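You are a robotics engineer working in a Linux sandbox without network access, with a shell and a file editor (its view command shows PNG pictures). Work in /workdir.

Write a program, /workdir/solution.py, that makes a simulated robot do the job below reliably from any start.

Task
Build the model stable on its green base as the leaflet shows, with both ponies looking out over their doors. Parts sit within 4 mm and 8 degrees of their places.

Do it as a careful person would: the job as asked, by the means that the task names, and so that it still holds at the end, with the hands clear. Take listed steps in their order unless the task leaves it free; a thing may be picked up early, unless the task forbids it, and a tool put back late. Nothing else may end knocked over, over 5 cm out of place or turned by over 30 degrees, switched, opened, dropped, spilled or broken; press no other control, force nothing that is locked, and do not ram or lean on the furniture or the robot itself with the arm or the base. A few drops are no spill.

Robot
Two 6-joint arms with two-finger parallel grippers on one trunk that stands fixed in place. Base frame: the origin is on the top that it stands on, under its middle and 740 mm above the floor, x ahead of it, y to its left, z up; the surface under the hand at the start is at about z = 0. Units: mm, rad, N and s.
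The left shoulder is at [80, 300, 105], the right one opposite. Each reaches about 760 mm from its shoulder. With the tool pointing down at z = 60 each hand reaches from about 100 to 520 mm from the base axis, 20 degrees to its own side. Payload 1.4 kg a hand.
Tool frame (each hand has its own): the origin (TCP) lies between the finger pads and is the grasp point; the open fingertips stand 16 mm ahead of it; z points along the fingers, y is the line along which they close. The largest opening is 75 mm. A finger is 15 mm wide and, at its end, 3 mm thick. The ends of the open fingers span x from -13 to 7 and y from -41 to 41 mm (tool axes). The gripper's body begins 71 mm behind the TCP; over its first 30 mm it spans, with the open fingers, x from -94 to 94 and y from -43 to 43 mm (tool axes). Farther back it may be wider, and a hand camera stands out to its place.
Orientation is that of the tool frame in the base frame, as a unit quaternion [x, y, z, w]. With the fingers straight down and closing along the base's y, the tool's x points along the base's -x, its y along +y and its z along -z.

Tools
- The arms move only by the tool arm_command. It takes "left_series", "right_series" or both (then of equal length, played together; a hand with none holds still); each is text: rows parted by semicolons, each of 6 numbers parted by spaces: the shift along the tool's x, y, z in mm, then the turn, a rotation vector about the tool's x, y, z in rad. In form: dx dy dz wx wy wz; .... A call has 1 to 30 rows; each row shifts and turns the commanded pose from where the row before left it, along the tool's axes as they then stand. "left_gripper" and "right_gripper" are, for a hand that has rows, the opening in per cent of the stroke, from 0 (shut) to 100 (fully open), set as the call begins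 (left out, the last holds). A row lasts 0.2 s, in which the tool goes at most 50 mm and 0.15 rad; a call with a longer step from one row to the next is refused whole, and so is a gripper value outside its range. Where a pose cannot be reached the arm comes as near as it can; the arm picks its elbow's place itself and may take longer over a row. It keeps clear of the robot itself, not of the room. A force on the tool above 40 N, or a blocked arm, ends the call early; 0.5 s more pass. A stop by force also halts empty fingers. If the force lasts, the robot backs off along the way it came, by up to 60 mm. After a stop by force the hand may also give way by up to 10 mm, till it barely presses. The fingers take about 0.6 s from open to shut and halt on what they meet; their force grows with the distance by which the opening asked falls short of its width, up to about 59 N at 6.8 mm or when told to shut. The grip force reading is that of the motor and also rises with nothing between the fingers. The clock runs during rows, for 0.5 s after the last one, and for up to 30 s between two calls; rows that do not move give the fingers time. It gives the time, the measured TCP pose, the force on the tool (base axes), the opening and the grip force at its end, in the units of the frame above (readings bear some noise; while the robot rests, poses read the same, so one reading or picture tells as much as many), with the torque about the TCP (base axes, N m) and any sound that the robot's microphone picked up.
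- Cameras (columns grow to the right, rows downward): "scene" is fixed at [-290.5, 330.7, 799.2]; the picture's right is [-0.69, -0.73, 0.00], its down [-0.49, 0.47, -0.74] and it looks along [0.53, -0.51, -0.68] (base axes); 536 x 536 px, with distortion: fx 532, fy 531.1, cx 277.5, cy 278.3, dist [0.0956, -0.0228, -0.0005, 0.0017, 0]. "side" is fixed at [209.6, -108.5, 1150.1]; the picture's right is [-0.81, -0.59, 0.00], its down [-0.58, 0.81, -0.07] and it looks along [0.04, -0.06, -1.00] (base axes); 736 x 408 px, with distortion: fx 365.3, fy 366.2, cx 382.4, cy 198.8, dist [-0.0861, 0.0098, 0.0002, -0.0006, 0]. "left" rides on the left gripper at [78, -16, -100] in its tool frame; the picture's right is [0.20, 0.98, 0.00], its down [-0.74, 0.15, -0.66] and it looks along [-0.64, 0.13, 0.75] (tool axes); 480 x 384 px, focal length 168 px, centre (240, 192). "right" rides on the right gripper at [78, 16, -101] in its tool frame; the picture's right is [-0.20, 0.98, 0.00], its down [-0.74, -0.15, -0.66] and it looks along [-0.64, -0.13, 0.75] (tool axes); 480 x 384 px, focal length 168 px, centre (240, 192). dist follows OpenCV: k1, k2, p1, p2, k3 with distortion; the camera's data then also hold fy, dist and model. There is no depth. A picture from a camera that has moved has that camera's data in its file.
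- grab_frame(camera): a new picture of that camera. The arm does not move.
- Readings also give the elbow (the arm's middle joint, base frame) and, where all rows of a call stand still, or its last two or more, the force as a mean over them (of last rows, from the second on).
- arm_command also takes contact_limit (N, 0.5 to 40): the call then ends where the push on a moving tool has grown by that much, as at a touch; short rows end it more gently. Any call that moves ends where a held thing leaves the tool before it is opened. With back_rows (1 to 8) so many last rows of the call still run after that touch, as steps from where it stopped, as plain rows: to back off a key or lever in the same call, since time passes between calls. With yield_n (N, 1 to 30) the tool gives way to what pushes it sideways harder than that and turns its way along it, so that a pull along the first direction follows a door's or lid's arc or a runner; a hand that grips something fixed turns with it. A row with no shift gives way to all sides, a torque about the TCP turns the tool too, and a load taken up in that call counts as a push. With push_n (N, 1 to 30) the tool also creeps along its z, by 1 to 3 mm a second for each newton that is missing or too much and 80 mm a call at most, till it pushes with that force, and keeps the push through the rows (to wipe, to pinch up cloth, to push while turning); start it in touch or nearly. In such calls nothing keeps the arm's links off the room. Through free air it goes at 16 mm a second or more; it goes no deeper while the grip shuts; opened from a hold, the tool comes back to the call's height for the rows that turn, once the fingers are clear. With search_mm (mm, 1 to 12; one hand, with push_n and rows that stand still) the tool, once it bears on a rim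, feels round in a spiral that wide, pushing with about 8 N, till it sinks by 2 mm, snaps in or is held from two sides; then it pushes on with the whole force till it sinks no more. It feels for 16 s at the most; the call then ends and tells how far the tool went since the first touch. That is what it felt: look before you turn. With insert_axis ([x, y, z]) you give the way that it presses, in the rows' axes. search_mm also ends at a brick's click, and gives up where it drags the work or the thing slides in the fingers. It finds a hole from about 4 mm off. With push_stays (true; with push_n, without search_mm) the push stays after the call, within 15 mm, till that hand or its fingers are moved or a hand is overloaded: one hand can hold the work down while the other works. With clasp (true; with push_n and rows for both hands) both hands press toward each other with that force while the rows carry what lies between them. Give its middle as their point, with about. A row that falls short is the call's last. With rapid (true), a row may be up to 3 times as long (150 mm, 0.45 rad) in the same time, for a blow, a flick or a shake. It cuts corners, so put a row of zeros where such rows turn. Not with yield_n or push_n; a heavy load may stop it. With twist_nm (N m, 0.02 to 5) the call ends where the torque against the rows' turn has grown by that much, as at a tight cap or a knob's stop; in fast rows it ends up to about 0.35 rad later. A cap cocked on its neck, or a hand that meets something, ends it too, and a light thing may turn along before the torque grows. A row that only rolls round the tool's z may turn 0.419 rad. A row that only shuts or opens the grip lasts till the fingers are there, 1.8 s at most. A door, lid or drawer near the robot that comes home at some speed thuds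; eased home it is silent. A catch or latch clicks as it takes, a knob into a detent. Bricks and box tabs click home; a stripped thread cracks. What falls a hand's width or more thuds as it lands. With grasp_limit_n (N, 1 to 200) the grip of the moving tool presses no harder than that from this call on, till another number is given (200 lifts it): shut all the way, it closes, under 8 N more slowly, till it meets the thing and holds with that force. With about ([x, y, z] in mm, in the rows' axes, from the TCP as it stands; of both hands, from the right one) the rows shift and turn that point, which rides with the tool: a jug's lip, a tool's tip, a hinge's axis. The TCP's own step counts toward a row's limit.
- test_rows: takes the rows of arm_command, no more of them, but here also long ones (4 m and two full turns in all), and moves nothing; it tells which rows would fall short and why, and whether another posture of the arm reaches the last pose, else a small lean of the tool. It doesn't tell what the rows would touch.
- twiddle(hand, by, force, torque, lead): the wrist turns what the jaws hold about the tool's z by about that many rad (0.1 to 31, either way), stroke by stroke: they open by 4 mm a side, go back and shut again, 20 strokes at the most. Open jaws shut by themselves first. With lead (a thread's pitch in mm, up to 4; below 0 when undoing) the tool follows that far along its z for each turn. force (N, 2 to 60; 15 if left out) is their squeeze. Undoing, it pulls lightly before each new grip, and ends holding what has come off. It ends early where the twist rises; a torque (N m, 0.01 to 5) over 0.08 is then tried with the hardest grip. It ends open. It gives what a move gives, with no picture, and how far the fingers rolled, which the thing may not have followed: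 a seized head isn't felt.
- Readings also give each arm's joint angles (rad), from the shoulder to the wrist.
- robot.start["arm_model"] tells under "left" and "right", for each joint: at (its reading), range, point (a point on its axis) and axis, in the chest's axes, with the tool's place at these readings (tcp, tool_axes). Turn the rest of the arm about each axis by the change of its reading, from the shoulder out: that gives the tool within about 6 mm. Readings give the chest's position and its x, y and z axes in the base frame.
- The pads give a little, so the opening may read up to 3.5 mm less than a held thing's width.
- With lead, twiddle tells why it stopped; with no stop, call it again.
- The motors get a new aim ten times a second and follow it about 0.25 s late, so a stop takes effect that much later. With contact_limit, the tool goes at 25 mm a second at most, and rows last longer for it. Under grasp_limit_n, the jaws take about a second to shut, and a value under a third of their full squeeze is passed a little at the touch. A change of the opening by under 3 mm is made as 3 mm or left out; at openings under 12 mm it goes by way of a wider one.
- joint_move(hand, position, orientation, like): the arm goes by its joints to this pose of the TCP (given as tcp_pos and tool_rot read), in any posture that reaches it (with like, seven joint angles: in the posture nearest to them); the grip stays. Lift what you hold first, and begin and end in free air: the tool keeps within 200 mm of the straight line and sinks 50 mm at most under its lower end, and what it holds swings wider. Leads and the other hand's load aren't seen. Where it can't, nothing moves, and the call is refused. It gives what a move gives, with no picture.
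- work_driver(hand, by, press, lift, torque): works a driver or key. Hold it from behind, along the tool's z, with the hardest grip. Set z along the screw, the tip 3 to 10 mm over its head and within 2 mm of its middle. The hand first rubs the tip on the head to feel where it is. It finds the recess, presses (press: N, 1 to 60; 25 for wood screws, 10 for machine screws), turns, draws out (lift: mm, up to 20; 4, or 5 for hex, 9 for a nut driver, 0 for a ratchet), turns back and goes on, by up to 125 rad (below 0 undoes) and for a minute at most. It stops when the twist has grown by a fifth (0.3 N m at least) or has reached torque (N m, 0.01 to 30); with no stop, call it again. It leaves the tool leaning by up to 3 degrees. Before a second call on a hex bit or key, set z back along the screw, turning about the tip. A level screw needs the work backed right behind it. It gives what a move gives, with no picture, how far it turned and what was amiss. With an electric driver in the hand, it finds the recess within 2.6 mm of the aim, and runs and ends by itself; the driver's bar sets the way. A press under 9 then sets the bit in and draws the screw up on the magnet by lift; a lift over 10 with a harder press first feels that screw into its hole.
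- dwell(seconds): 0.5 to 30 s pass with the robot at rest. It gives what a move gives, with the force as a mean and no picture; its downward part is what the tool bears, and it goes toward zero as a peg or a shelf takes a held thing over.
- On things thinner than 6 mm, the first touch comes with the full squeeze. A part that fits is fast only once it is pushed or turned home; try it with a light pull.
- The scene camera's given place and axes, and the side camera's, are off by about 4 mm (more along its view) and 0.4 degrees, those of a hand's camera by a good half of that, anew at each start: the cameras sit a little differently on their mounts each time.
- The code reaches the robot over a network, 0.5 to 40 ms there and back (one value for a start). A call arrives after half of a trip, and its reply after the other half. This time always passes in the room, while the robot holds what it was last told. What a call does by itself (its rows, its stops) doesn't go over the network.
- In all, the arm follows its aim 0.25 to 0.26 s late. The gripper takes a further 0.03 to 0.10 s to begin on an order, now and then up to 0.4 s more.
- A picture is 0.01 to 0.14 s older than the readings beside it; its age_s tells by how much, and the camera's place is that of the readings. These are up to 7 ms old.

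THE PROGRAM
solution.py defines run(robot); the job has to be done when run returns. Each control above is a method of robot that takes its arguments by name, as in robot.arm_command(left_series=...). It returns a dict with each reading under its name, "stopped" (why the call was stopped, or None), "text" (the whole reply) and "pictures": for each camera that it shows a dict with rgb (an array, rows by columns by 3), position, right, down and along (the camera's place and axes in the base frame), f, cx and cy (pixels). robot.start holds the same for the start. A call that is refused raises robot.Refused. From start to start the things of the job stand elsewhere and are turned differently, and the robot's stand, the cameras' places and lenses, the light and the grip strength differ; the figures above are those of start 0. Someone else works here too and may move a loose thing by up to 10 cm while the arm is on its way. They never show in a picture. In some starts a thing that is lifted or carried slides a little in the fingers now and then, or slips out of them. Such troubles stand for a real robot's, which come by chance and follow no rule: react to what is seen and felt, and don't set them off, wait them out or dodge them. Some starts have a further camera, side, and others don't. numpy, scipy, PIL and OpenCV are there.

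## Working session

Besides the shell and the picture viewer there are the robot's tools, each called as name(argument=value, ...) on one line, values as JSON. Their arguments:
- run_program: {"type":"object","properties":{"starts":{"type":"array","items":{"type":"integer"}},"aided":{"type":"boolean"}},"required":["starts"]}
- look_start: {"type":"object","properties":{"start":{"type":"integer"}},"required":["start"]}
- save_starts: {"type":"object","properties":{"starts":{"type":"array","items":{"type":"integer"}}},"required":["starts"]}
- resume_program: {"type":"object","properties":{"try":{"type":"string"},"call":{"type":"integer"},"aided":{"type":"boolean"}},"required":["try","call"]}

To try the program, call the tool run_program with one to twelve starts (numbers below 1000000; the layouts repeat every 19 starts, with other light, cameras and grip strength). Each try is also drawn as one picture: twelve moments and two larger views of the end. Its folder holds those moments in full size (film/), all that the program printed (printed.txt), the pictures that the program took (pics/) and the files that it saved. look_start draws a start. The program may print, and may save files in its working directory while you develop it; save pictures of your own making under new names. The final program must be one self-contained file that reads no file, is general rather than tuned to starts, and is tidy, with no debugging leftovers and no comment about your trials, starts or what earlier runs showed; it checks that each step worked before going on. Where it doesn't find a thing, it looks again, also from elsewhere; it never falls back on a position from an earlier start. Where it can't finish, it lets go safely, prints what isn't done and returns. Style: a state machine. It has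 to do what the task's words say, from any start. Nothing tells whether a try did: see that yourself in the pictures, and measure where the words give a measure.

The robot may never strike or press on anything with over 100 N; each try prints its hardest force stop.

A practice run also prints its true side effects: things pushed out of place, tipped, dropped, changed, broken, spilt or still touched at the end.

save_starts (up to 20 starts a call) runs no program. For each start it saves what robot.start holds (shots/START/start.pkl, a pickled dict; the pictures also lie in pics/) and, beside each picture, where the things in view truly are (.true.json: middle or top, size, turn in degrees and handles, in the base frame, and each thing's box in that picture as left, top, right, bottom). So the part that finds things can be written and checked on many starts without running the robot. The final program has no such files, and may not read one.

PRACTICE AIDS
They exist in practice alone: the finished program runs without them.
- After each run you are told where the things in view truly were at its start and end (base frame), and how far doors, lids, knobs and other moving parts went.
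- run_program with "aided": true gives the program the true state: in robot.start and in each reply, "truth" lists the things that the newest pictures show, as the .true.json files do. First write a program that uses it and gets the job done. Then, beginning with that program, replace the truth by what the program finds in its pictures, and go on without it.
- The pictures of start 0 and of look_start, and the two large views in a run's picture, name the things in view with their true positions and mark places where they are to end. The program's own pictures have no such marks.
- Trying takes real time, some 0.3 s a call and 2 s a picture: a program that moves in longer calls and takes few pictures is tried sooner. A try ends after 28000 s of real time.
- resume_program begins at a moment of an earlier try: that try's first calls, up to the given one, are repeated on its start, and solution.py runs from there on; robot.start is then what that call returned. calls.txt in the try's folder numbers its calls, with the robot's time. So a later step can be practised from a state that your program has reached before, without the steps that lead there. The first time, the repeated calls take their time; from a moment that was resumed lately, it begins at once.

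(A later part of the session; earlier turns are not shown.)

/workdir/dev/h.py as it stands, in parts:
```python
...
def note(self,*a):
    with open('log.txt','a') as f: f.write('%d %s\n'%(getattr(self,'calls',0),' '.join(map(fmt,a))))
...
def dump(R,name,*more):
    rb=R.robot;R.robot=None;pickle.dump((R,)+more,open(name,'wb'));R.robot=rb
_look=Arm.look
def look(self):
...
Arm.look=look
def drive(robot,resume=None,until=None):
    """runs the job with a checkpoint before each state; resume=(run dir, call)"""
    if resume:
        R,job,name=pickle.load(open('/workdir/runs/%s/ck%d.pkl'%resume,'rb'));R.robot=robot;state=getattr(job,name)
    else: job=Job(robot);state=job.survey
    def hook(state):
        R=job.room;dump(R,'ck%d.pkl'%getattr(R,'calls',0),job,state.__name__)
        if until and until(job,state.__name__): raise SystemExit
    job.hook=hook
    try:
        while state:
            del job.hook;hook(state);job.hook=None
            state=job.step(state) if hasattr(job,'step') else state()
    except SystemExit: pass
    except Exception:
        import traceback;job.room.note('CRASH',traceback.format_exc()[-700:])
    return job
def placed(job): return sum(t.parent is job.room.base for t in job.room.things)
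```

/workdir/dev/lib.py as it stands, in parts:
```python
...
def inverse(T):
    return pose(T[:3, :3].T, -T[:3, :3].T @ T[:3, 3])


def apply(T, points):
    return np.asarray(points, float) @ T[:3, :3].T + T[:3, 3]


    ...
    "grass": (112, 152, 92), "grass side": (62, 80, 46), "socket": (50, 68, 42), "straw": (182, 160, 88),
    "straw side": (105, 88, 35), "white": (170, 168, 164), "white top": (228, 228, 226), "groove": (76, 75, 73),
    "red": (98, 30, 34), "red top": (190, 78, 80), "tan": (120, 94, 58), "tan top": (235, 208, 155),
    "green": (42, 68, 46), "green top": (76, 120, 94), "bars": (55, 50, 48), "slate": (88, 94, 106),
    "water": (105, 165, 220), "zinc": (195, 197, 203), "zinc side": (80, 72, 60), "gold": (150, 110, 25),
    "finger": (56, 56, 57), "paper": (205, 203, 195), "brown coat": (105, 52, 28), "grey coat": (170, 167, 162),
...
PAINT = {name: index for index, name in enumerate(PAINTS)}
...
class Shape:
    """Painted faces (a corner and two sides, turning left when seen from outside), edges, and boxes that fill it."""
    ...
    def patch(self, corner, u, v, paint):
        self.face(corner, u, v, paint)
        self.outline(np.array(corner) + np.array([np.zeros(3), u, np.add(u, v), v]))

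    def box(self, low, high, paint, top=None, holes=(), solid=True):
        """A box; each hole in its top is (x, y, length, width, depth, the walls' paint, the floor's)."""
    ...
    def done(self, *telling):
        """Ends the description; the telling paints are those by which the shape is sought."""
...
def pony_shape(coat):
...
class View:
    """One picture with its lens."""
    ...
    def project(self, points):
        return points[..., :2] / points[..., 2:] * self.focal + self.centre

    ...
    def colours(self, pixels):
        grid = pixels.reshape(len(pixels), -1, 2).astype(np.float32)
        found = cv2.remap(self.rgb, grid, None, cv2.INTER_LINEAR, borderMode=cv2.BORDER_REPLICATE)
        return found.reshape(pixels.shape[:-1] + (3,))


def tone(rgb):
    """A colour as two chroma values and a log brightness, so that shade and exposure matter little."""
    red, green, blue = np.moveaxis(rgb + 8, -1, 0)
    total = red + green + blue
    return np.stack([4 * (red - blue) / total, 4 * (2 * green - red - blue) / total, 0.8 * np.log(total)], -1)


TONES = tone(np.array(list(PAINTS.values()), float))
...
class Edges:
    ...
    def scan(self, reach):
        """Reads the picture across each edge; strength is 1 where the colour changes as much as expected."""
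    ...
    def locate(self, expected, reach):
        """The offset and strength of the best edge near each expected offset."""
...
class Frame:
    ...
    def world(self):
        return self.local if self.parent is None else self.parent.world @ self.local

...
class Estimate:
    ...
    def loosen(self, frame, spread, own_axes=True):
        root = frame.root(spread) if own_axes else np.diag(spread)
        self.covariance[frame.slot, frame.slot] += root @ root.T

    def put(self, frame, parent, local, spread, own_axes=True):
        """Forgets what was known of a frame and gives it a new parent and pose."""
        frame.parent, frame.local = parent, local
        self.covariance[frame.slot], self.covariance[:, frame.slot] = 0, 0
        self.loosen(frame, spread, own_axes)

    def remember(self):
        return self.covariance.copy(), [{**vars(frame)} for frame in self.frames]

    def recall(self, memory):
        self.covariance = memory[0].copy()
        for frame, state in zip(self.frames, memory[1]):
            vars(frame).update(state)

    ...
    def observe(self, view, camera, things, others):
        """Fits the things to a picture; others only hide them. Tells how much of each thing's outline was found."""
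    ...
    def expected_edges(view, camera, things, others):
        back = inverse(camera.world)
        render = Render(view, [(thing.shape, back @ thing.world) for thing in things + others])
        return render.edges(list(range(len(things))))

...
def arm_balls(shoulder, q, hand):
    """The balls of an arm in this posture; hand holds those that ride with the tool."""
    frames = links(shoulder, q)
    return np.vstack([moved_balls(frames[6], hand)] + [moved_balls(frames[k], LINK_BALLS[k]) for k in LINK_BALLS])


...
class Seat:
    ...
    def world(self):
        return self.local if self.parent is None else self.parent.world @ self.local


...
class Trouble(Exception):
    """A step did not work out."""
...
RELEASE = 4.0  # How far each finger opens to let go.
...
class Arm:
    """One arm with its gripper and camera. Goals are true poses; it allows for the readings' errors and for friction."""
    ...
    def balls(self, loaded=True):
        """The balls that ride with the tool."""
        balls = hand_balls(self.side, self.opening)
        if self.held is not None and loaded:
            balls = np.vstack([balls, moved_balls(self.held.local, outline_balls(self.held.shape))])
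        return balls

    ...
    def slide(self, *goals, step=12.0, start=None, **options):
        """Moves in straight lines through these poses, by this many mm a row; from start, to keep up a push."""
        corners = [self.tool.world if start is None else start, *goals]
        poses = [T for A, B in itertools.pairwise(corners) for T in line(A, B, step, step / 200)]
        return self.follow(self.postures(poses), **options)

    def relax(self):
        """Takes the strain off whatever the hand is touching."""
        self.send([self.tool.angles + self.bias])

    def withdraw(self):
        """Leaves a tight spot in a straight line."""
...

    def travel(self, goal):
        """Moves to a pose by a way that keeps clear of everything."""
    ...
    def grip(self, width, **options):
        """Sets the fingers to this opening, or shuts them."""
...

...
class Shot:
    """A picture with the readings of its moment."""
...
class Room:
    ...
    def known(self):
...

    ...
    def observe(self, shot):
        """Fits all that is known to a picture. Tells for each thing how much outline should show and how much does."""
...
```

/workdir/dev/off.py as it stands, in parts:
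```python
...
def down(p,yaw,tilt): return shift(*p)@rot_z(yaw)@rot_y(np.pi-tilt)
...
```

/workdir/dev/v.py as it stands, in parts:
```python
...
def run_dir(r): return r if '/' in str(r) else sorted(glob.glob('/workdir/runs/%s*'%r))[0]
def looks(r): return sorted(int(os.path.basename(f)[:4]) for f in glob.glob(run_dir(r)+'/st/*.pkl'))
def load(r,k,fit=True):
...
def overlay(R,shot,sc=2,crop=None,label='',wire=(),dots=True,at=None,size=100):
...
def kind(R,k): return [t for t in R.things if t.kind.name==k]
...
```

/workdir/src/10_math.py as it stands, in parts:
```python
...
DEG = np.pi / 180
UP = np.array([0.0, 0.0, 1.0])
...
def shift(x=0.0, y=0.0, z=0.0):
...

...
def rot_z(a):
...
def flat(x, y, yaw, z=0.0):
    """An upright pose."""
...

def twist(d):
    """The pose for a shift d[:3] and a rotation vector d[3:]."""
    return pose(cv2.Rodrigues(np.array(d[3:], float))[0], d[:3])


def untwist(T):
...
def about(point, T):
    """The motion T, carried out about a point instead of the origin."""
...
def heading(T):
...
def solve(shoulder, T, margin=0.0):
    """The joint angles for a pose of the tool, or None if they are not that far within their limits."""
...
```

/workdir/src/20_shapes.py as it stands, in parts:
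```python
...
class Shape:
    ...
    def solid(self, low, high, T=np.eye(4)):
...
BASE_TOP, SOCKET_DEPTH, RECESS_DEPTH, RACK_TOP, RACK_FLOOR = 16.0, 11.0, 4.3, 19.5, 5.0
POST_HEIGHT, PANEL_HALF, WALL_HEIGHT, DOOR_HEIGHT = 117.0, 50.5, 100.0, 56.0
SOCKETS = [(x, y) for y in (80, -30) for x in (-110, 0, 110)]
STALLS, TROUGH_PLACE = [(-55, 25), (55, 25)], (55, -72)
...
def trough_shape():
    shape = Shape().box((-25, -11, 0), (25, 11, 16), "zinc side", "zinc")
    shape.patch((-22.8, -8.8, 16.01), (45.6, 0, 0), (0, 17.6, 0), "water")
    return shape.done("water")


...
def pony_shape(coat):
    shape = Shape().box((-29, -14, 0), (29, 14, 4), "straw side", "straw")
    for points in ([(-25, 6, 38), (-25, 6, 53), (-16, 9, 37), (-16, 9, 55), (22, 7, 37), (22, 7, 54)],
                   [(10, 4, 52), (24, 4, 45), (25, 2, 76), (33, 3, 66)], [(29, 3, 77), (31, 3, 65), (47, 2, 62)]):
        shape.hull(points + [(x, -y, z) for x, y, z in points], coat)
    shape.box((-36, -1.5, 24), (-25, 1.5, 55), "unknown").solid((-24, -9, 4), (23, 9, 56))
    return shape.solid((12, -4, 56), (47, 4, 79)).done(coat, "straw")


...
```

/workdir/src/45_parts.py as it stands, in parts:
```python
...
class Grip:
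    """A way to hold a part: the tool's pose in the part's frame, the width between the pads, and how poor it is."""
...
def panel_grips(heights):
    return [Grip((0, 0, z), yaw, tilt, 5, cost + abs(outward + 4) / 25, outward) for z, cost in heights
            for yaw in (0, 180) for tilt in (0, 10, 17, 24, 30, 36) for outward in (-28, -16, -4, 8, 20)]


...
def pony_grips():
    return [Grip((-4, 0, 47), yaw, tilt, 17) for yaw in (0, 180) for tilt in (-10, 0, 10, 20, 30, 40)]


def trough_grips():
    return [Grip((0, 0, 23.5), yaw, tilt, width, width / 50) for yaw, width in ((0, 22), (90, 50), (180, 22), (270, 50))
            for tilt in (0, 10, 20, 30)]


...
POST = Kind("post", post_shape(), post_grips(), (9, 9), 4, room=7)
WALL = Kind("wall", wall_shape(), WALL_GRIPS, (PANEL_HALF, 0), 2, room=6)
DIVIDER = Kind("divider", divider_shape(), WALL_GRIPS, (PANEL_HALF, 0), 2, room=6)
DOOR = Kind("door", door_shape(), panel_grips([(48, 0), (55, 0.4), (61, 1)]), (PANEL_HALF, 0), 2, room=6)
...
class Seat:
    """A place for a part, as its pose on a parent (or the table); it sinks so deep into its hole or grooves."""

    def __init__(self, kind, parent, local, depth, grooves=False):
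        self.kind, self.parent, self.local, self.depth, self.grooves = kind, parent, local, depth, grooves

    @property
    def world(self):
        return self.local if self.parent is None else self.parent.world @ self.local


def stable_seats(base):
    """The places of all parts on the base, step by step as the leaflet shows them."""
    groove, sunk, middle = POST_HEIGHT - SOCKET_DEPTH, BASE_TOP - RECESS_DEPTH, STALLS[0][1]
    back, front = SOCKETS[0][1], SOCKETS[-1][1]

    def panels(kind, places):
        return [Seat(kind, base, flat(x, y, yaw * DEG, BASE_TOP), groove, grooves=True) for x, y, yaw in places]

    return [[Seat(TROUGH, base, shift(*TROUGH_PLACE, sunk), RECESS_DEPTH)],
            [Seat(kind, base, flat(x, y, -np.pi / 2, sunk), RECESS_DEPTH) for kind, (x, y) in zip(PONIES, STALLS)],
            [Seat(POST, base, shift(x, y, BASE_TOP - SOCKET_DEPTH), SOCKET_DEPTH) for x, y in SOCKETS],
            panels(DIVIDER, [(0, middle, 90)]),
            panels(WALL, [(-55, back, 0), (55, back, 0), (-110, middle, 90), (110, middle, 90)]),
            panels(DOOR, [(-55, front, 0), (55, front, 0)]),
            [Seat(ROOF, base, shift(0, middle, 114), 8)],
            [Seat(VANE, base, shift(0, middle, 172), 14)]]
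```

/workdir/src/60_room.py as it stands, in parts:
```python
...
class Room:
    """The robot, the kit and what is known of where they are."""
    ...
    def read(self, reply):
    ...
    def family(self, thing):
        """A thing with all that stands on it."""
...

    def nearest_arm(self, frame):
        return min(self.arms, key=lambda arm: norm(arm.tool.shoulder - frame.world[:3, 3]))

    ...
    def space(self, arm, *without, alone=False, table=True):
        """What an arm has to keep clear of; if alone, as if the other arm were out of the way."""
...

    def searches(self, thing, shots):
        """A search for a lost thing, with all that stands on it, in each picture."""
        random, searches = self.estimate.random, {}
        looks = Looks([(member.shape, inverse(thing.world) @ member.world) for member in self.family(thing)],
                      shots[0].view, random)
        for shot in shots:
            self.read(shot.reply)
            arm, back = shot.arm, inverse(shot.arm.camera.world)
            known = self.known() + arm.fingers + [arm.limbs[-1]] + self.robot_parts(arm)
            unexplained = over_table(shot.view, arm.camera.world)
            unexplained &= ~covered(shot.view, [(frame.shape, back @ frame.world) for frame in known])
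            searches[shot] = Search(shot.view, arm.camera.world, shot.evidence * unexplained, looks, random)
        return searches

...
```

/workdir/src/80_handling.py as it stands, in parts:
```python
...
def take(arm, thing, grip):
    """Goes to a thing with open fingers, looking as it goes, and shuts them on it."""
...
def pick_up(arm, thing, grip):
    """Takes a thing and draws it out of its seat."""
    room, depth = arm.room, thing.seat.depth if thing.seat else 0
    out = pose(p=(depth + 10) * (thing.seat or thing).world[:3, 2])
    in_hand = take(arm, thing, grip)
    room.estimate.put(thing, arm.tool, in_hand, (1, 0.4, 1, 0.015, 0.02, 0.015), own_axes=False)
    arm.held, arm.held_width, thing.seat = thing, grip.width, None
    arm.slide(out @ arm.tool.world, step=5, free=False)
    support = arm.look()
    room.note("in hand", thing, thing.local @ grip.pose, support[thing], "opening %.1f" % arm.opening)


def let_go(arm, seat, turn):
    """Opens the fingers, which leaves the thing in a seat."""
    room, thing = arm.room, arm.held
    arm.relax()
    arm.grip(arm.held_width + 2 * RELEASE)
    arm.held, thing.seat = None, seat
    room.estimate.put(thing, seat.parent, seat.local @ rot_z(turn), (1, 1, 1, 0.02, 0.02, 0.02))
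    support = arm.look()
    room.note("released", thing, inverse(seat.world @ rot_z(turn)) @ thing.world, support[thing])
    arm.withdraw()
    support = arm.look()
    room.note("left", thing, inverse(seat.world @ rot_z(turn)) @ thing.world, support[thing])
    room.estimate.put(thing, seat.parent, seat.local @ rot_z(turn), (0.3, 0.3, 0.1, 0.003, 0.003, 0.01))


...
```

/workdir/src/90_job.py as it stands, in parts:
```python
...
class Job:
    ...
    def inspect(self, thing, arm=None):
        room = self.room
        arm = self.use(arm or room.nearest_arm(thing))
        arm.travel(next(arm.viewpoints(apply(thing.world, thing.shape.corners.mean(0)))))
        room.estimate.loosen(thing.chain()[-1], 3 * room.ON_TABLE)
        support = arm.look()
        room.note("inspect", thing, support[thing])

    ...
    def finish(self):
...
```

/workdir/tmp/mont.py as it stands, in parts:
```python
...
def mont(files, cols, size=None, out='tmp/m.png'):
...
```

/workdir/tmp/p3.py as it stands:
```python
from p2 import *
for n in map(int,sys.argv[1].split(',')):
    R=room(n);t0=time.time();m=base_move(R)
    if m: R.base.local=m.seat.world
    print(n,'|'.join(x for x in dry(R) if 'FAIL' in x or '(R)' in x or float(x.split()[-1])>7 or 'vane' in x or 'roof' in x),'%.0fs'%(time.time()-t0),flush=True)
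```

```bash
cd /workdir; cut -c1-150 runs/017_start4/log.txt | grep -v "take\|drag\|opening [0-9.]*$" | sed 's/np.int64//g'; tail -12 runs/017_start2/log.txt | cut -c1-150
```

```text
36 inspect base ((326), (286))
58 inspect trough ((70), (56))
58 ===== trough [55.0 -72.0] right True [0.0 0.0 23.5 180.0 -0.0 -0.0] 4.20
71 signs [-1.0 -1.0]
74 above [5.7 7.4 20.7] [13.3 -5.5 -0.5] ((101), (65)) [0.5 0.3 0.6]
76 hover [3.5 5.6 7.5] [13.1 -5.4 -0.1] ((102), (63)) [0.5 0.2 0.5]
78 dip [4.9 3.8 -3.1] [12.8 -5.5 0.0] ((102), (60)) [0.4 0.2 0.5]
80 push [1.0 0.8 -2.2] [13.9 -6.1 -0.2] ((102), (66)) [0.4 0.2 0.5]
82 home [-2.9 1.0 -2.7] [1.3 0.2 -0.0] ((103), (70)) [0.4 0.2 0.4]
85 released trough [-1.4 0.9 1.0 0.2 -1.0 -0.2] ((119), (86))
87 left trough [-1.2 1.0 1.1 0.6 -1.2 -0.3] ((105), (84))
89 inspect grey pony ((37), (17))
89 ===== grey pony [55.0 25.0] right True [4.2 0.0 47.0 -0.0 -170.0 -0.0] 1.61
102 signs [1.0 -1.0]
105 above [1.5 4.6 23.1] [10.0 4.3 -0.2] ((48), (31)) [0.6 0.2 0.7]
107 hover [5.5 4.7 6.1] [10.5 4.8 -0.1] ((48), (32)) [0.5 0.2 0.7]
109 dip [5.1 5.1 -2.2] [10.4 5.0 -0.0] ((48), (38)) [0.5 0.1 0.6]
111 push [-0.2 0.0 -2.1] [10.7 5.1 0.2] ((48), (38)) [0.4 0.1 0.6]
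113 home [-0.1 -0.2 -1.6] [0.8 0.7 -0.3] ((48), (46)) [0.4 0.1 0.6]
116 released grey pony [1.2 -0.4 1.2 -0.1 0.7 -0.2] ((47), (44))
118 left grey pony [1.1 -0.4 1.4 -0.1 0.7 -0.3] ((37), (33))
120 inspect brown pony ((21), (16))
120 ===== brown pony [-55.0 25.0] right True [4.2 0.0 47.0 -0.0 -170.0 -0.0] 1.28
133 signs [1.0 -1.0]
136 above [4.1 5.0 20.3] [10.0 4.7 -0.2] ((47), (28)) [0.6 0.2 0.8]
138 hover [5.5 5.8 6.1] [10.5 5.1 0.0] ((47), (27)) [0.6 0.2 0.8]
140 dip [4.6 4.1 -2.1] [10.4 4.9 -0.1] ((48), (32)) [0.5 0.2 0.7]
142 push [-1.5 0.2 -1.9] [11.6 5.1 0.1] ((48), (36)) [0.5 0.1 0.7]
144 home [-1.1 0.2 -2.3] [0.9 0.2 -0.1] ((48), (45)) [0.4 0.1 0.6]
147 released brown pony [1.2 -0.1 1.1 -0.0 0.6 -0.4] ((47), (45))
149 left brown pony [1.1 -0.2 1.2 -0.1 0.6 -0.5] ((37), (33))
151 inspect post ((70), (61))
151 ===== post [110.0 -30.0] right True [26.0 0.0 71.4 177.3 -0.0 -31.3] 2.31
164 signs [-1.0 -1.0]
167 above [1.3 3.4 22.2] [13.1 -11.5 -0.3] ((107), (96)) [0.5 0.2 0.4]
169 hover [5.7 4.4 6.4] [13.0 -13.2 -0.1] ((106), (98)) [0.4 0.2 0.4]
171 dip [7.3 5.0 -1.8] [13.4 -13.5 -0.4] ((106), (98)) [0.3 0.1 0.3]
173 push [0.2 0.4 -2.3] [13.3 -13.3 -0.4] ((106), (98)) [0.3 0.1 0.3]
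175 home [-0.6 0.4 -11.6] [0.4 -0.4 0.1] ((95), (87)) [0.3 0.1 0.3]
178 released post [0.5 0.2 -0.0 -0.1 0.1 -0.9] ((106), (89))
180 left post [0.1 0.1 -0.6 -0.0 0.1 0.2] ((116), (100))
182 inspect post ((68), (55))
182 ===== post [110.0 80.0] right True [26.0 0.0 71.4 177.3 -0.0 -31.3] 1.96
195 signs [-1.0 -1.0]
198 above [4.6 1.0 21.8] [13.0 -13.0 -0.1] ((108), (97)) [0.4 0.2 0.3]
200 hover [5.7 4.6 6.2] [13.1 -13.2 -0.2] ((112), (98)) [0.3 0.1 0.3]
202 dip [3.9 5.3 -3.4] [13.1 -12.8 -0.0] ((113), (97)) [0.3 0.1 0.3]
204 push [-0.9 0.6 -2.4] [13.5 -13.2 0.0] ((113), (97)) [0.2 0.1 0.3]
206 home [-1.3 -0.3 -13.6] [0.7 0.1 0.3] ((100), (89)) [0.2 0.1 0.3]
209 released post [0.1 -0.3 -1.0 -0.1 0.0 -0.8] ((109), (90))
211 left post [0.4 -0.4 -0.7 -0.1 0.1 1.0] ((135), (120))
213 inspect post ((77), (72))
213 ===== post [0.0 -30.0] right True [26.0 0.0 71.4 177.3 -0.0 -31.3] 1.99
226 signs [-1.0 1.0]
229 above [11.3 7.7 21.0] [-13.4 -13.3 -0.2] ((127), (99)) [0.3 0.2 0.4]
231 hover [6.6 4.0 4.8] [-13.1 -13.0 -0.7] ((125), (99)) [0.3 0.2 0.3]
233 dip [5.2 2.8 -3.8] [-12.9 -12.9 -0.2] ((126), (100)) [0.3 0.1 0.3]
235 push [3.2 0.4 -4.6] [-13.8 -14.0 0.2] ((125), (98)) [0.2 0.1 0.3]
237 home [-1.0 -0.5 -9.5] [-0.7 -0.2 -0.3] ((116), (95)) [0.2 0.1 0.2]
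240 released post [0.3 0.0 0.3 0.1 -0.4 -0.2] ((131), (122))
242 left post [0.3 0.3 0.3 0.2 -0.3 -1.3] ((178), (145))
246 inspect post ((64), (54))
246 ===== post [-110.0 -30.0] right True [38.0 0.0 65.8 173.9 -0.0 -46.6] 1.77
260 signs [-1.0 1.0]
263 above [10.2 8.8 21.6] [-13.6 -13.9 -0.4] ((136), (118)) [0.5 0.2 0.5]
265 hover [6.7 2.8 5.1] [-12.8 -13.3 -0.7] ((139), (115)) [0.5 0.2 0.4]
267 dip [6.4 3.1 -2.4] [-12.9 -13.3 -0.6] ((140), (117)) [0.4 0.1 0.3]
269 push [1.0 0.4 -4.1] [-13.7 -13.5 -0.2] ((143), (116)) [0.4 0.1 0.3]
271 home [-3.2 -2.7 1.0] [-0.0 1.3 -0.1] ((129), (120)) [0.4 0.1 0.3]
274 released post [-0.0 1.9 0.1 2.4 0.1 0.4] ((123), (106))
276 left post [-0.0 1.9 0.1 2.4 0.1 0.4] ((144), (31))
279 inspect post ((61), (53))
279 ===== post [0.0 80.0] right True [38.0 0.0 65.8 173.9 -0.0 -46.6] 1.64
294 signs [-1.0 -1.0]
298 above [2.5 2.0 21.8] [13.1 -11.8 -0.3] ((110), (100)) [0.5 0.2 0.4]
300 hover [4.9 4.3 4.5] [12.9 -13.2 -0.3] ((119), (107)) [0.4 0.1 0.4]
302 dip [4.2 3.7 -2.8] [12.9 -13.0 -0.3] ((121), (110)) [0.3 0.1 0.3]
304 push [2.0 1.2 -4.4] [13.9 -14.1 -0.6] ((122), (111)) [0.3 0.1 0.3]
306 home [-6.6 -0.4 0.4] [0.8 1.2 -0.3] ((104), (101)) [0.3 0.1 0.3]
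309 released post [0.0 -0.0 -0.0 0.0 0.0 0.0] ((117), (18))
311 left post [0.0 -0.0 -0.0 0.0 0.0 0.0] ((127), (20))
315 inspect post ((77), (72))
315 ===== post [-110.0 80.0] right True [46.8 0.0 59.9 170.2 -0.0 -58.6] 1.78
330 signs [-1.0 -1.0]
334 above [3.2 3.2 21.0] [13.2 -12.9 0.3] ((119), (89)) [0.9 0.2 0.8]
336 hover [3.8 2.8 18.0] [14.3 -12.1 -0.4] ((118), (92)) [0.8 0.2 0.7]
338 dip [12.5 2.7 -0.8] [13.4 -14.4 -1.0] ((123), (96)) [0.8 0.2 0.7]
340 push [12.5 2.8 -1.2] [14.4 -16.6 -1.5] ((125), (100)) [0.8 0.2 0.6]
342 home [2.7 3.8 -0.9] [1.5 -0.9 -1.3] ((118), (58)) [0.8 0.2 0.6]
344 SOUND heard: thud
345 released post [0.0 -0.0 -0.0 0.0 -0.0 -0.0] ((99), (21))
347 left post [-0.0 -0.0 -0.0 0.0 -0.0 -0.0] ((66), (0))
110 CRASH     self.measure("above")
    ~~~~~~~~~~~~^^^^^^^^^
  File "/workdir/dev/lib.py", line 1729, in measure
    self.room.note(label, miss, untwist(relative)[3:] / DEG, support[self.thing], self.room.estimate.spread(self.thing, self.seat.parent)[:3])
                                                                                  ~~~~~~~~~~~~~~~~~~~~~~~~~^^^^^^^^^^^^^^^^^^^^^^^^^^^^^^
  File "/workdir/dev/lib.py", line 665, in spread
    motions = self.motions(seen_from, frame)
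  File "/workdir/dev/lib.py", line 658, in motions
    for sign, chain in ((1, frame.chain()), (-1, seen_from.chain())):
                            ^^^^^^^^^^^
AttributeError: 'NoneType' object has no attribute 'chain'
```

```bash
cd /workdir; cat > tmp/t.py <<'E'
from v import *
ims=[]
for k,name in ((80,'trough'),(85,'trough'),(111,'grey pony'),(116,'grey pony'),(269,'post'),(271,'post')):
    R,s=load('017_start4',k);v=s.arm.held or kind(R,name)[0]
    ims.append(overlay(R,s,5,at=apply(v.world,(0,0,10)),size=(100,80),label=k))
mont(ims,3)
E
./r tmp/t.py
```

```text
(no output)
```

View /workdir/tmp/m.png

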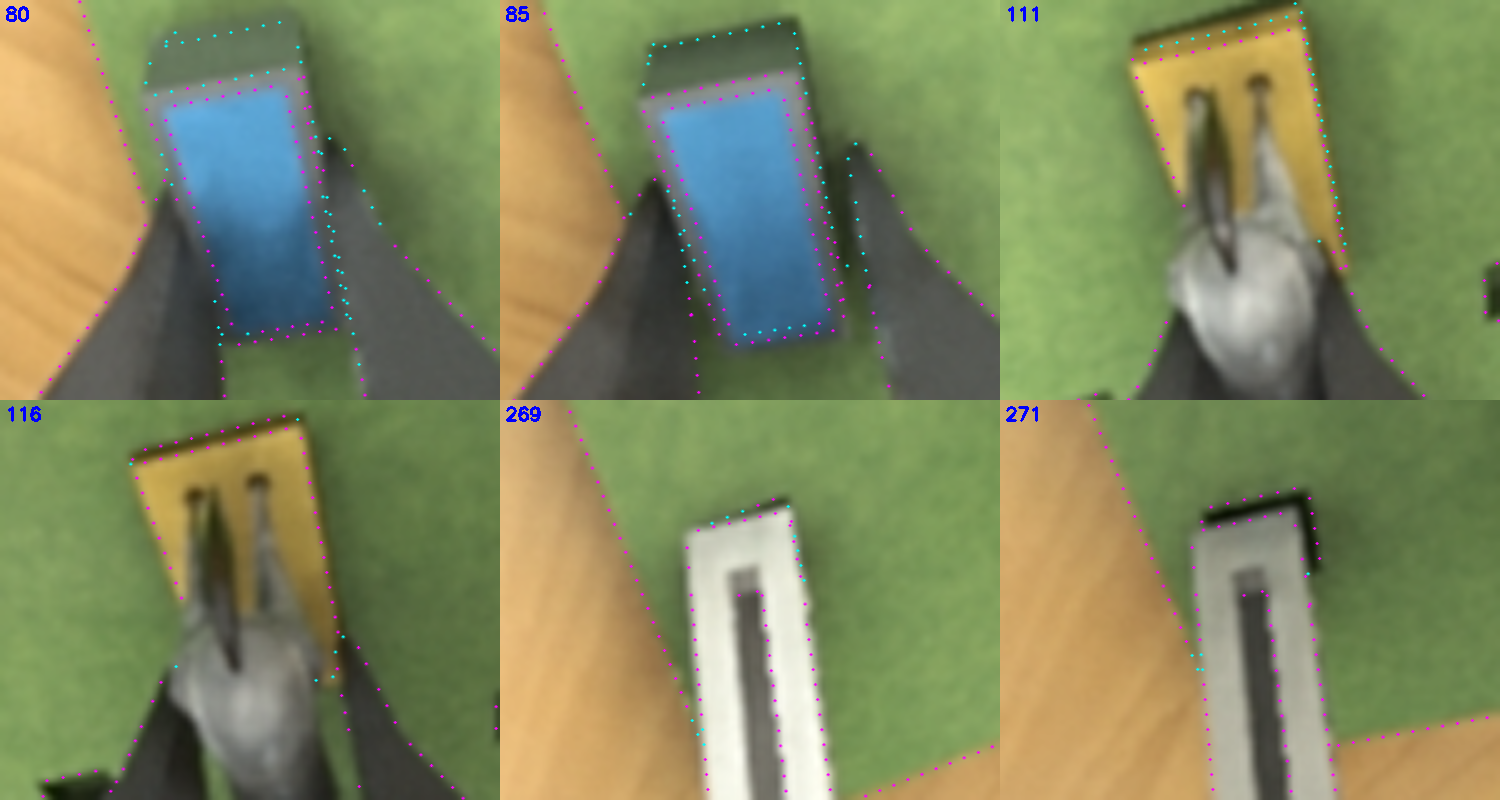

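```bash
cd /workdir; cat > tmp/t.py <<'E'
from v import *
def prof(s,T,a,b,w):
    # brightness/colour profile from a to b, averaged along +-w
    t=np.linspace(0,1,int(norm(np.subtract(b,a))*4)+1)[:,None,None];u=np.linspace(-1,1,9)[None,:,None]
    P=np.array(a)+t*np.subtract(b,a)+u*np.array(w)
    c=s.view.colours(s.view.project(apply(inverse(s.arm.camera.world)@T,P))).mean(1)
    g=norm(np.gradient((c/255)**2.2,axis=0),axis=1)/((c/255)**2.2).mean(1)**.5;pk=[i for i in range(1,len(g)-1) if g[i]>g[i-1] and g[i]>=g[i+1] and g[i]>.18*g.max()]
    ax=np.argmax(abs(np.subtract(b,a)))
    return ' '.join('%.1f%s'%(P[i,4,ax]+(.125*(g[i-1]-g[i+1])/(g[i-1]-2*g[i]+g[i+1])),c[min(i+4,len(c)-1)].astype(int)) for i in pk)
for k in (105,107,136,138):
    R,s=load('017_start4',k);v=s.arm.held
    print(k,'end',prof(s,v.world,(-29,0,-5),(-29,0,9),(0,8,0)),'| width',prof(s,v.world,(-25,-19,4),(-25,19,4),(2,0,0)))
ks=[k for k in looks('017_start4') if 58<=k<=87]
for k in ks:
    R,s=load('017_start4',k);v=kind(R,'trough')[0];sg=np.sign(apply(inverse(v.world),s.arm.camera.world[:3,3])[0])
    print(k,'end',prof(s,v.world,(25*sg,0,-7),(25*sg,0,24),(0,6,0)))
E
./r tmp/t.py
```

```text
105 end -2.3[188 169  88] | width -16.4[103 105  48] -14.5[215 185  98] 14.2[120 132  70]
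107 end -1.9[164 148  77] -1.6[174 155  80] | width -17.2[70 79 38] -14.5[207 179  94] 14.3[105 112  58]
136 end -3.1[150 140  72] -2.4[177 159  83] 4.6[221 189  94] | width -16.8[ 93 101  49] -14.5[221 194 105] 14.8[124 134  72]
138 end -2.2[182 165  88] -1.6[197 176  94] 4.3[231 199 101] | width -18.2[77 92 52] -14.4[225 196 107] 14.8[116 121  62]
58 end -6.2[122  96  62] -5.6[120  94  61] -5.0[118  92  60] -4.4[116  91  59] -3.7[113  89  57] -3.0[110  86  56] -2.2[107  84  55] -1.8[105  83  54] -1.1[103  81  53] -0.3[100  79  52] 0.2[99 78 51] 1.2[96 76 50] 2.1[94 75 49] 3.0[92 74 49] 4.0[90 73 49] 12.6[106 100  88] 13.2[110 105  95] 13.9[113 109 100] 14.5[117 115 107] 15.5[122 122 116] 16.0[125 126 121] 16.4[127 129 126] 17.3[130 134 133] 18.4[133 141 143] 20.2[134 148 154] 22.2[132 151 164] 22.9[130 152 166]
61 end -3.3[104  83  53] -2.5[100  80  51] 16.1[110 107  99] 16.9[113 112 108] 19.2[108 120 128] 22.7[ 96 133 159]
63 end -3.1[108  86  55] 15.4[121 116 107] 16.4[125 124 120] 18.7[120 130 137] 22.3[104 140 167] 22.7[102 142 171]
65 end -5.6[118  94  63] -3.5[105  83  54] -3.0[102  81  52] 16.1[110 107  99] 22.0[ 95 132 159]
67 end -4.4[100  79  50] -3.5[94 74 47] -2.8[90 71 45] -2.3[88 70 43] 16.5[105 103  98] 18.7[100 110 115] 21.7[ 87 120 145]
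71 end -5.2[106  83  51] -4.4[103  81  50] 15.7[117 116 110] 20.8[100 132 155]
74 end 15.6[126 130 122] 20.7[109 158 191]
76 end 15.3[117 123 114] 20.6[100 146 178]
78 end 15.4[125 133 126] 20.5[110 156 188]
80 end -6.3[102 122  83] 15.2[131 139 130] 20.4[113 160 194]
82 end -6.4[82 99 65] 4.2[83 98 78] 4.8[ 85 100  79] 5.5[ 86 101  80] 6.2[ 88 103  81] 15.3[120 127 119] 20.5[106 151 182]
85 end -2.2[ 84 102  66] -1.8[78 96 62] 7.7[84 99 76] 15.6[130 137 128] 20.9[108 156 189]
87 end -3.4[ 93 113  74] -2.6[ 87 105  70] 15.1[129 136 127] 18.8[137 153 160] 21.3[117 154 180] 22.0[110 154 185] 22.8[104 154 189]
```

```bash
cd /workdir; cat >> dev/v.py <<'E'
import functools
@functools.cache
def raw(r,k):
    R,arm,rgb,f,c=pickle.load(open(run_dir(r)+'/st/%04d.pkl'%k,'rb'))[:5]
    return arm.side,R.reply,View(dict(rgb=rgb,f=f,cx=c[0]+.5,cy=c[1]+.5))
def replay(R,r,ks):
    for k in ks:
        side,reply,view=raw(r,k);R.reply=reply;shot=Shot(R.arms[side=='right'],view,reply);shot.support=R.observe(shot);shot.k=k
        yield shot
def fit_score(R,shot,thing):
    arm=shot.arm;known=R.known()+arm.fingers
    e=R.estimate.expected_edges(shot.view,arm.camera,known,[R.table,arm.limbs[-1]]);e.scan(3);off,q=e.locate(np.zeros(len(e.item)),2.5)
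    m=(e.item==known.index(thing));return np.array([(np.clip(2*q[m],0,1)*np.exp(-off[m]**2/.5)).sum(),m.sum()])
E
cat > tmp/t.py <<'E'
from v import *
import lib
lib.TONES[PAINT['zinc side']]=tone(np.array([80,84,70.]))
def trough(L,W,H,rim,dz=0):
    s=Shape().box((-L/2,-W/2,0),(L/2,W/2,H),'zinc side','zinc');s.patch((rim-L/2,rim-W/2,H+.01),(L-2*rim,0,0),(0,W-2*rim,0),'water');return s.done('water')
def pony(coat,L,W,H):
    s=pony_shape(coat+' coat');a=Shape().box((-L/2,-W/2,0),(L/2,W/2,H),'straw side','straw');b=Shape().box((-29,-14,0),(29,14,4),'straw side','straw')
    n=len(b.faces);s.faces[:n]=a.faces;E=s.edges;m=(E[:,:,2].max(1)<=4);E[m]*=(L/58,W/28,H/4);return s
def score(r,name,k0,k1,shape):
    ks=[k for k in looks(r) if k0<=k<=k1];R,_=load(r,ks[0],False);t=kind(R,name)[0];t.shape=shape;R.estimate.loosen(t,2*R.ON_TABLE)
    list(replay(R,r,ks));return sum(fit_score(R,s,t) for s in replay(R,r,ks))
if sys.argv[1]=='t':
  for p in ((50,22,16,2.2),(50,22,18,2.2),(50,22,20,2.2),(50,22,19,2),(49,21.5,20,2)):
    print(p,score('017_start4','trough',58,67,trough(*p)),score('017_start2','trough',55,68,trough(*p)))
else:
  for p in ((58,28,4),(58,28,5),(58,28,6),(58,28,7),(57,27.5,6)):
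    print(p,score('017_start4','grey pony',89,98,pony('grey',*p)),score('017_start4','brown pony',120,129,pony('brown',*p)))
E
grep -n "inspect\|opening" runs/017_start2/log.txt | head; (./r tmp/t.py t > tmp/o1.txt 2>&1 &); ./r tmp/t.py p; sleep 5; cat tmp/o1.txt
```

```text
1:36 inspect base (np.int64(338), np.int64(317))
5:47 opening 57.3
10:59 inspect trough (np.int64(79), np.int64(78))
15:72 opening 21.1
16:74 in hand trough [-0.7 0.3 -1.0 -0.3 -0.4 0.1] (np.int64(82), np.int64(42)) opening 21.1
25:94 inspect brown pony (np.int64(30), np.int64(30))
30:105 opening 15.0
31:107 in hand brown pony [-1.8 0.1 0.0 -0.2 -0.2 -0.2] (np.int64(44), np.int64(36)) opening 15.0
(58, 28, 4) [122. 207.] [ 88. 191.]
(58, 28, 5) [139. 208.] [104.2 202. ]
(58, 28, 6) [152.9 209. ] [131.2 210. ]
(58, 28, 7) [150.7 209. ] [137.4 209. ]
(57, 27.5, 6) [146.4 206. ] [113.4 206. ]
```

```bash
cd /workdir; sleep 10; cat tmp/o1.txt
```

```text
(50, 22, 16, 2.2) [210.9 511. ] [181.8 373. ]
(50, 22, 18, 2.2) [250.2 522. ] [193. 380.]
(50, 22, 20, 2.2) [278.4 529. ] [200.8 386. ]
(50, 22, 19, 2) [272. 529.] [196.2 386. ]
(49, 21.5, 20, 2) [260. 523.] [175. 380.]
```

```bash
cd /workdir; python - <<'E'
s=open('src/20_shapes.py').read()
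s=s.replace('''(25, 11, 16), "zinc side", "zinc")
    shape.patch((-22.8, -8.8, 16.01)''','''(25, 11, 20), "zinc side", "zinc")
    shape.patch((-22.8, -8.8, 20.01)''')
s=s.replace("(29, 14, 4), ","(29, 14, 6.2), ")
s=s.replace('''.solid((-24, -9, 4), (23, 9, 56))
    return shape.solid((12, -4, 56), (47, 4, 79)).done(coat, "straw")''','''.solid((-24, -9, 6), (23, 9, 56))
    return shape.solid((12, -4, 56), (38, 4, 79)).solid((38, -3.5, 58), (47, 3.5, 70)).done(coat, "straw")''')
open('src/20_shapes.py','w').write(s)

s=open('src/45_parts.py').read()
s=s.replace("Grip((0, 0, 23.5)","Grip((0, 0, 26)").replace("yaw, tilt, 17) for","yaw, tilt, 16) for")
s=s.replace("for outward in (-28, -16, -4, 8, 20)]","for outward in (-34, -28, -16, -4, 8, 20, 26)]")
s=s.replace('''    """A place for a part, as its pose on a parent (or the table); it sinks so deep into its hole or grooves."""

    def __init__(self, kind, parent, local, depth, grooves=False):
        self.kind, self.parent, self.local, self.depth, self.grooves = kind, parent, local, depth, grooves
''','''    """A place for a part, as its pose on a parent (or the table). It sinks so deep into a hole, or else into the
    grooves of the posts that stand in two other seats."""

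    def __init__(self, kind, parent, local, depth, between=()):
        self.kind, self.parent, self.local, self.depth, self.between = kind, parent, local, depth, between
''')
s=s.replace('''    groove, sunk, middle = POST_HEIGHT - SOCKET_DEPTH, BASE_TOP - RECESS_DEPTH, STALLS[0][1]
    back, front = SOCKETS[0][1], SOCKETS[-1][1]

    def panels(kind, places):
        return [Seat(kind, base, flat(x, y, yaw * DEG, BASE_TOP), groove, grooves=True) for x, y, yaw in places]
''','''    groove, sunk, middle = POST_HEIGHT - SOCKET_DEPTH, BASE_TOP - RECESS_DEPTH, STALLS[0][1]
    posts = [Seat(POST, base, shift(x, y, BASE_TOP - SOCKET_DEPTH), SOCKET_DEPTH) for x, y in SOCKETS]

    def panels(kind, *pairs):
        return [Seat(kind, base, span(*(np.r_[SOCKETS[k], BASE_TOP] for k in pair)), groove, [posts[k] for k in pair])
                for pair in pairs]
''')
s=s.replace('''            [Seat(POST, base, shift(x, y, BASE_TOP - SOCKET_DEPTH), SOCKET_DEPTH) for x, y in SOCKETS],
            panels(DIVIDER, [(0, middle, 90)]),
            panels(WALL, [(-55, back, 0), (55, back, 0), (-110, middle, 90), (110, middle, 90)]),
            panels(DOOR, [(-55, front, 0), (55, front, 0)]),
''','''            posts, panels(DIVIDER, (4, 1)), panels(WALL, (0, 1), (1, 2), (3, 0), (5, 2)), panels(DOOR, (3, 4), (4, 5)),
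''')
open('src/45_parts.py','w').write(s)

s=open('src/10_math.py').read()
s=s.replace('''def twist(d):''','''def span(a, b):
    """The upright pose midway between two points, with its x from a to b."""
    x, y, z = (a + b) / 2
    return flat(x, y, np.arctan2(b[1] - a[1], b[0] - a[0]), z)


def twist(d):''')
open('src/10_math.py','w').write(s)

s=open('src/60_room.py').read()
s=s.replace('''    def nearest_arm(''','''    def occupant(self, seat):
        return next((thing for thing in self.things if thing.seat is seat), None)

    def nearest_arm(''')
s=s.replace('''    def searches(self''','''    def refit(self, shot, thing, spread, own_axes=True):
        """Fits a picture both as if a thing had stayed and as if it had shifted, and keeps what it bears out.
        Tells the share of the thing's outline that is found."""
        def share():
            support = self.observe(shot)
            expected, found = np.sum([support.get(member, (0, 0)) for member in self.family(thing)], 0)
            return shot.fitted * found / (expected + 5)

        before = self.estimate.remember()
        stayed, after = share(), self.estimate.remember()
        self.estimate.recall(before)
        self.estimate.loosen(thing, spread, own_axes)
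        shifted = share()
        self.note("refit", thing, stayed, shifted)
        if shifted < stayed + 0.08:
            self.estimate.recall(after)
        return max(stayed, shifted)

    def searches(self''')
open('src/60_room.py','w').write(s)

s=open('src/80_handling.py').read()
s=s[:s.index('def let_go')]+'''def check_hold(arm):
    """Makes sure that the thing is still in the fingers, and looks whether it has slid there."""
    room, thing = arm.room, arm.held
    if arm.opening < arm.held_width - 3.5:
        raise Trouble(f"the {thing.name} slipped out of the fingers")
    room.refit(room.shoot(arm), thing, (4, 0.2, 4, 0.005, 0.08, 0.005), own_axes=False)
    room.note("hold", thing.local)


def turn_in_place(move):
    """Turns a thing about its own axis without drawing it out."""
    arm, thing = move.arm, move.thing
    arm.room.estimate.put(thing, arm.tool, take(arm, thing, move.grip), (1, 0.4, 1, 0.015, 0.02, 0.015), own_axes=False)


def let_go(arm, seat, turn):
    """Opens the fingers, which leaves the thing in a seat."""
    room, thing = arm.room, arm.held
    arm.relax()
    arm.grip(arm.held_width + 2 * RELEASE)
    arm.held = None
    if seat.parent is None:
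        room.estimate.put(thing, None, flat(*thing.world[:2, 3], heading(thing.world)), 2 * room.ON_TABLE)
    else:
        thing.seat = seat
        room.estimate.put(thing, seat.parent, seat.local @ rot_z(turn), (1, 1, 1, 0.02, 0.02, 0.02))
    arm.withdraw()
    support = arm.look()
    room.note("left", thing, inverse(seat.world @ rot_z(turn)) @ thing.world, *support[thing])
    if seat.parent is not None:
        room.estimate.put(thing, seat.parent, seat.local @ rot_z(turn), (0.3, 0.3, 0.1, 0.003, 0.003, 0.01))


class Insertion:
    """Sets the held thing into a seat. It is tipped so that one corner dips in first, that corner is pushed into
    the seat's corner, and there the thing is righted while it goes down."""
    HOVER, ATTEMPTS = 5.0, 10

    def __init__(self, arm, seat, turn):
        self.arm, self.room, self.thing, self.seat, self.turn = arm, arm.room, arm.held, seat, turn
        self.foot = self.thing.kind.foot * (seat.depth > 0)
        self.square = self.foot.all()
        self.inset, self.push, self.dip, rise = (4.5, 6.0, 2.6, 5.5) if self.square else (2.5, 2.5, 3.5, 7.0)
        self.tips = np.minimum(np.arctan2(rise, 2 * self.foot - 3), 16 * DEG)
        self.posts = [self.room.occupant(socket) for socket in seat.between]
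        options = [np.array(signs) * (self.foot > 0) for signs in itertools.product((1, -1), repeat=2)]
        self.signs = min(options, key=self.awkwardness)

    def awkwardness(self, signs):
        self.signs, arm = signs, self.arm
        postures = [solve(arm.tool.shoulder, self.hand(self.inset, z), 0.03) for z in (-self.dip, self.HOVER + 5)]
        if any(q is None for q in postures):
            return np.inf
        gap = self.room.space(arm, self.thing).gap(arm_balls(arm.tool.shoulder, postures[0], arm.balls(loaded=False)))
        nearside = self.rim[:3, :2] @ signs @ self.hand(0, 0)[:3, 0]
        return 0.12 / min(map(slack, postures)) + 6 / max(gap, 0.1) + 0.3 * nearside

    @property
    def rim(self):
        """The thing's pose when its foot is level with the rim, or with the tops of the posts."""
        if self.posts:
            return span(*(apply(post.world, POST_HEIGHT * UP) for post in self.posts)) @ rot_z(self.turn)
        return self.seat.world @ rot_z(self.turn) @ shift(z=self.seat.depth)

    @property
    def corner(self):
        return np.r_[self.signs * self.foot, 0]

    def hand(self, inset, height, tipped=1.0):
        """The tool's pose with the low corner that far inside its place and that high over the rim."""
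        about_y, about_x = tipped * self.tips * self.signs * (1, -1)
        tip = about(self.corner, twist((0, 0, 0, about_x, about_y, 0)))
        return self.rim @ shift(*(-inset * self.signs), height) @ tip @ inverse(self.thing.local)

    def measure(self, label, look=True):
        """Looks how far the low corner is inside its place along x and y, how high it is, and how far the other end
        is off to the side."""
        if look:
            self.arm.look()
        relative = inverse(self.rim) @ self.thing.world
        miss = (apply(relative, self.corner) - self.corner) * np.r_[np.where(self.signs == 0, 1, -self.signs), 1]
        miss = np.r_[miss, apply(relative, -self.corner)[1] + self.corner[1]]
        self.room.note(label, miss, untwist(relative)[3:] / DEG)
        return miss

    def aim(self):
        """Brings the low corner over its way in."""
        for _ in range(5):
            self.arm.slide(self.hand(self.inset, self.HOVER), step=4)
            x, y, z, aside = self.measure("hover")
            x, y = (x, y) - self.inset * abs(self.signs)
            if self.square:
                good = max(abs(x), abs(y)) < 2
            else:
                good = max(abs(x) / (1 + abs(self.signs[0])), abs(y), abs(aside)) < 0.8 or not self.seat.depth
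            if good and abs(z - self.HOVER) < 2.5:
                break

    def enter(self):
        """Tries to get the foot in and tells whether it is."""
        arm, depth = self.arm, self.seat.depth
        last = self.hand(self.inset, -self.dip)
        arm.slide(last, step=3, free=False)
        if self.signs.any():
            x, y, z, _ = self.measure("dip")
            if z > -1:
                if min(x, y if self.square else x) < 0.5 or not self.square:
                    return False
                arm.slide(last := self.hand(self.inset, -self.dip - 1.5), step=3, free=False)
            arm.slide(last := self.hand(-self.push, -self.dip), step=2, free=False)
            x, y, z, _ = self.measure("push")
            if z > -0.5 or min(x, y if self.square else x) < -2.5:
                return False
        deep = min(depth + 2.5, 9)
        arm.slide(self.hand(-self.push, -min(deep, 7) if self.square else -5), self.hand(-self.push / 2, -deep, 0), step=3, start=last, free=False)
        _, _, z, _ = self.measure("righted")
        middle = (inverse(self.rim) @ self.thing.world)[2, 3]
        return max(z, 2 * middle - z) < -min(0.45 * depth, 4)

    def lower(self):
        """Takes the thing down to the seat's floor."""
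        self.posts, depth = [], self.seat.depth
        for height in [*np.arange(-40, -depth, -35), -depth - 1]:
            self.arm.slide(self.hand(0, height, 0), step=5, free=False)
            if self.measure("lower")[2] > height + 6:
                raise Trouble(f"the {self.thing.name} sticks")

    def run(self):
        arm, room = self.arm, self.room
        room.note("signs", self.signs)
        arm.travel(self.hand(self.inset, self.HOVER + (5 if self.posts else 15)))
        for _ in range(self.ATTEMPTS):
            for post in self.posts:
                room.estimate.loosen(post, (0, 0, 0, 0.008, 0.008, 0))
            check_hold(arm)
            self.aim()
            if not self.seat.depth or self.enter():
                return self.lower()
            room.note("RETRY")
            height = self.measure("failed", look=False)[2]
            arm.slide(shift(z=self.HOVER + 2 - min(height, 0)) @ arm.tool.world, step=4, free=False)
        raise Trouble(f"the {self.thing.name} does not go in")
'''
open('src/80_handling.py','w').write(s)

s=open('dev/h.py').read()
s=s[:s.index('_look=Arm.look')]+'''_shoot=Room.shoot
def shoot(R,arm):
    shot=_shoot(R,arm);os.makedirs('st',exist_ok=True);dump(R,'st/%04d.pkl'%R.calls,shot.arm,shot.view.rgb.astype('u1'),shot.view.focal,shot.view.centre)
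    return shot
Room.shoot=shoot
_look=Arm.look
def look(self):
    R=self.room;shot=R.shoot(self);s=R.observe(shot)
    if not shot.fitted: R.note('UNFITTED')
    return s
Arm.look=look
'''+s[s.index('def drive'):]
open('dev/h.py','w').write(s)
s=open('src/90_job.py').read()
s=s.replace('room.note("inspect", thing, support[thing])','room.note("inspect", thing, *support[thing])')
open('src/90_job.py','w').write(s)
s=open('src/80_handling.py').read()
s=s.replace('thing.local @ grip.pose, support[thing],','thing.local @ grip.pose, *support[thing],')
open('src/80_handling.py','w').write(s)
E
python build.py; ./r tmp/p3.py 12,0,9 | cut -c1-300
cat > solution.py <<'E'
import sys; sys.path.insert(0,'/workdir/dev')
from h import *
def run(robot):
    job=drive(robot,until=lambda j,s:s=='choose' and placed(j)>=16)
    job.finish()
E
```

```text
12 brown(R) r t10 z47 u-4 1.4|post(R) l t30 z76 u0 2.7|roof r t44 z63 u0 2.9|vane r t36 z48 u-3 2.6 4s
0 roof r t28 z63 u0 1.7|**vane FAIL** 3s
9 grey (R) r t10 z47 u-4 1.2|roof r t28 z63 u0 1.7|**vane FAIL** 5s
```

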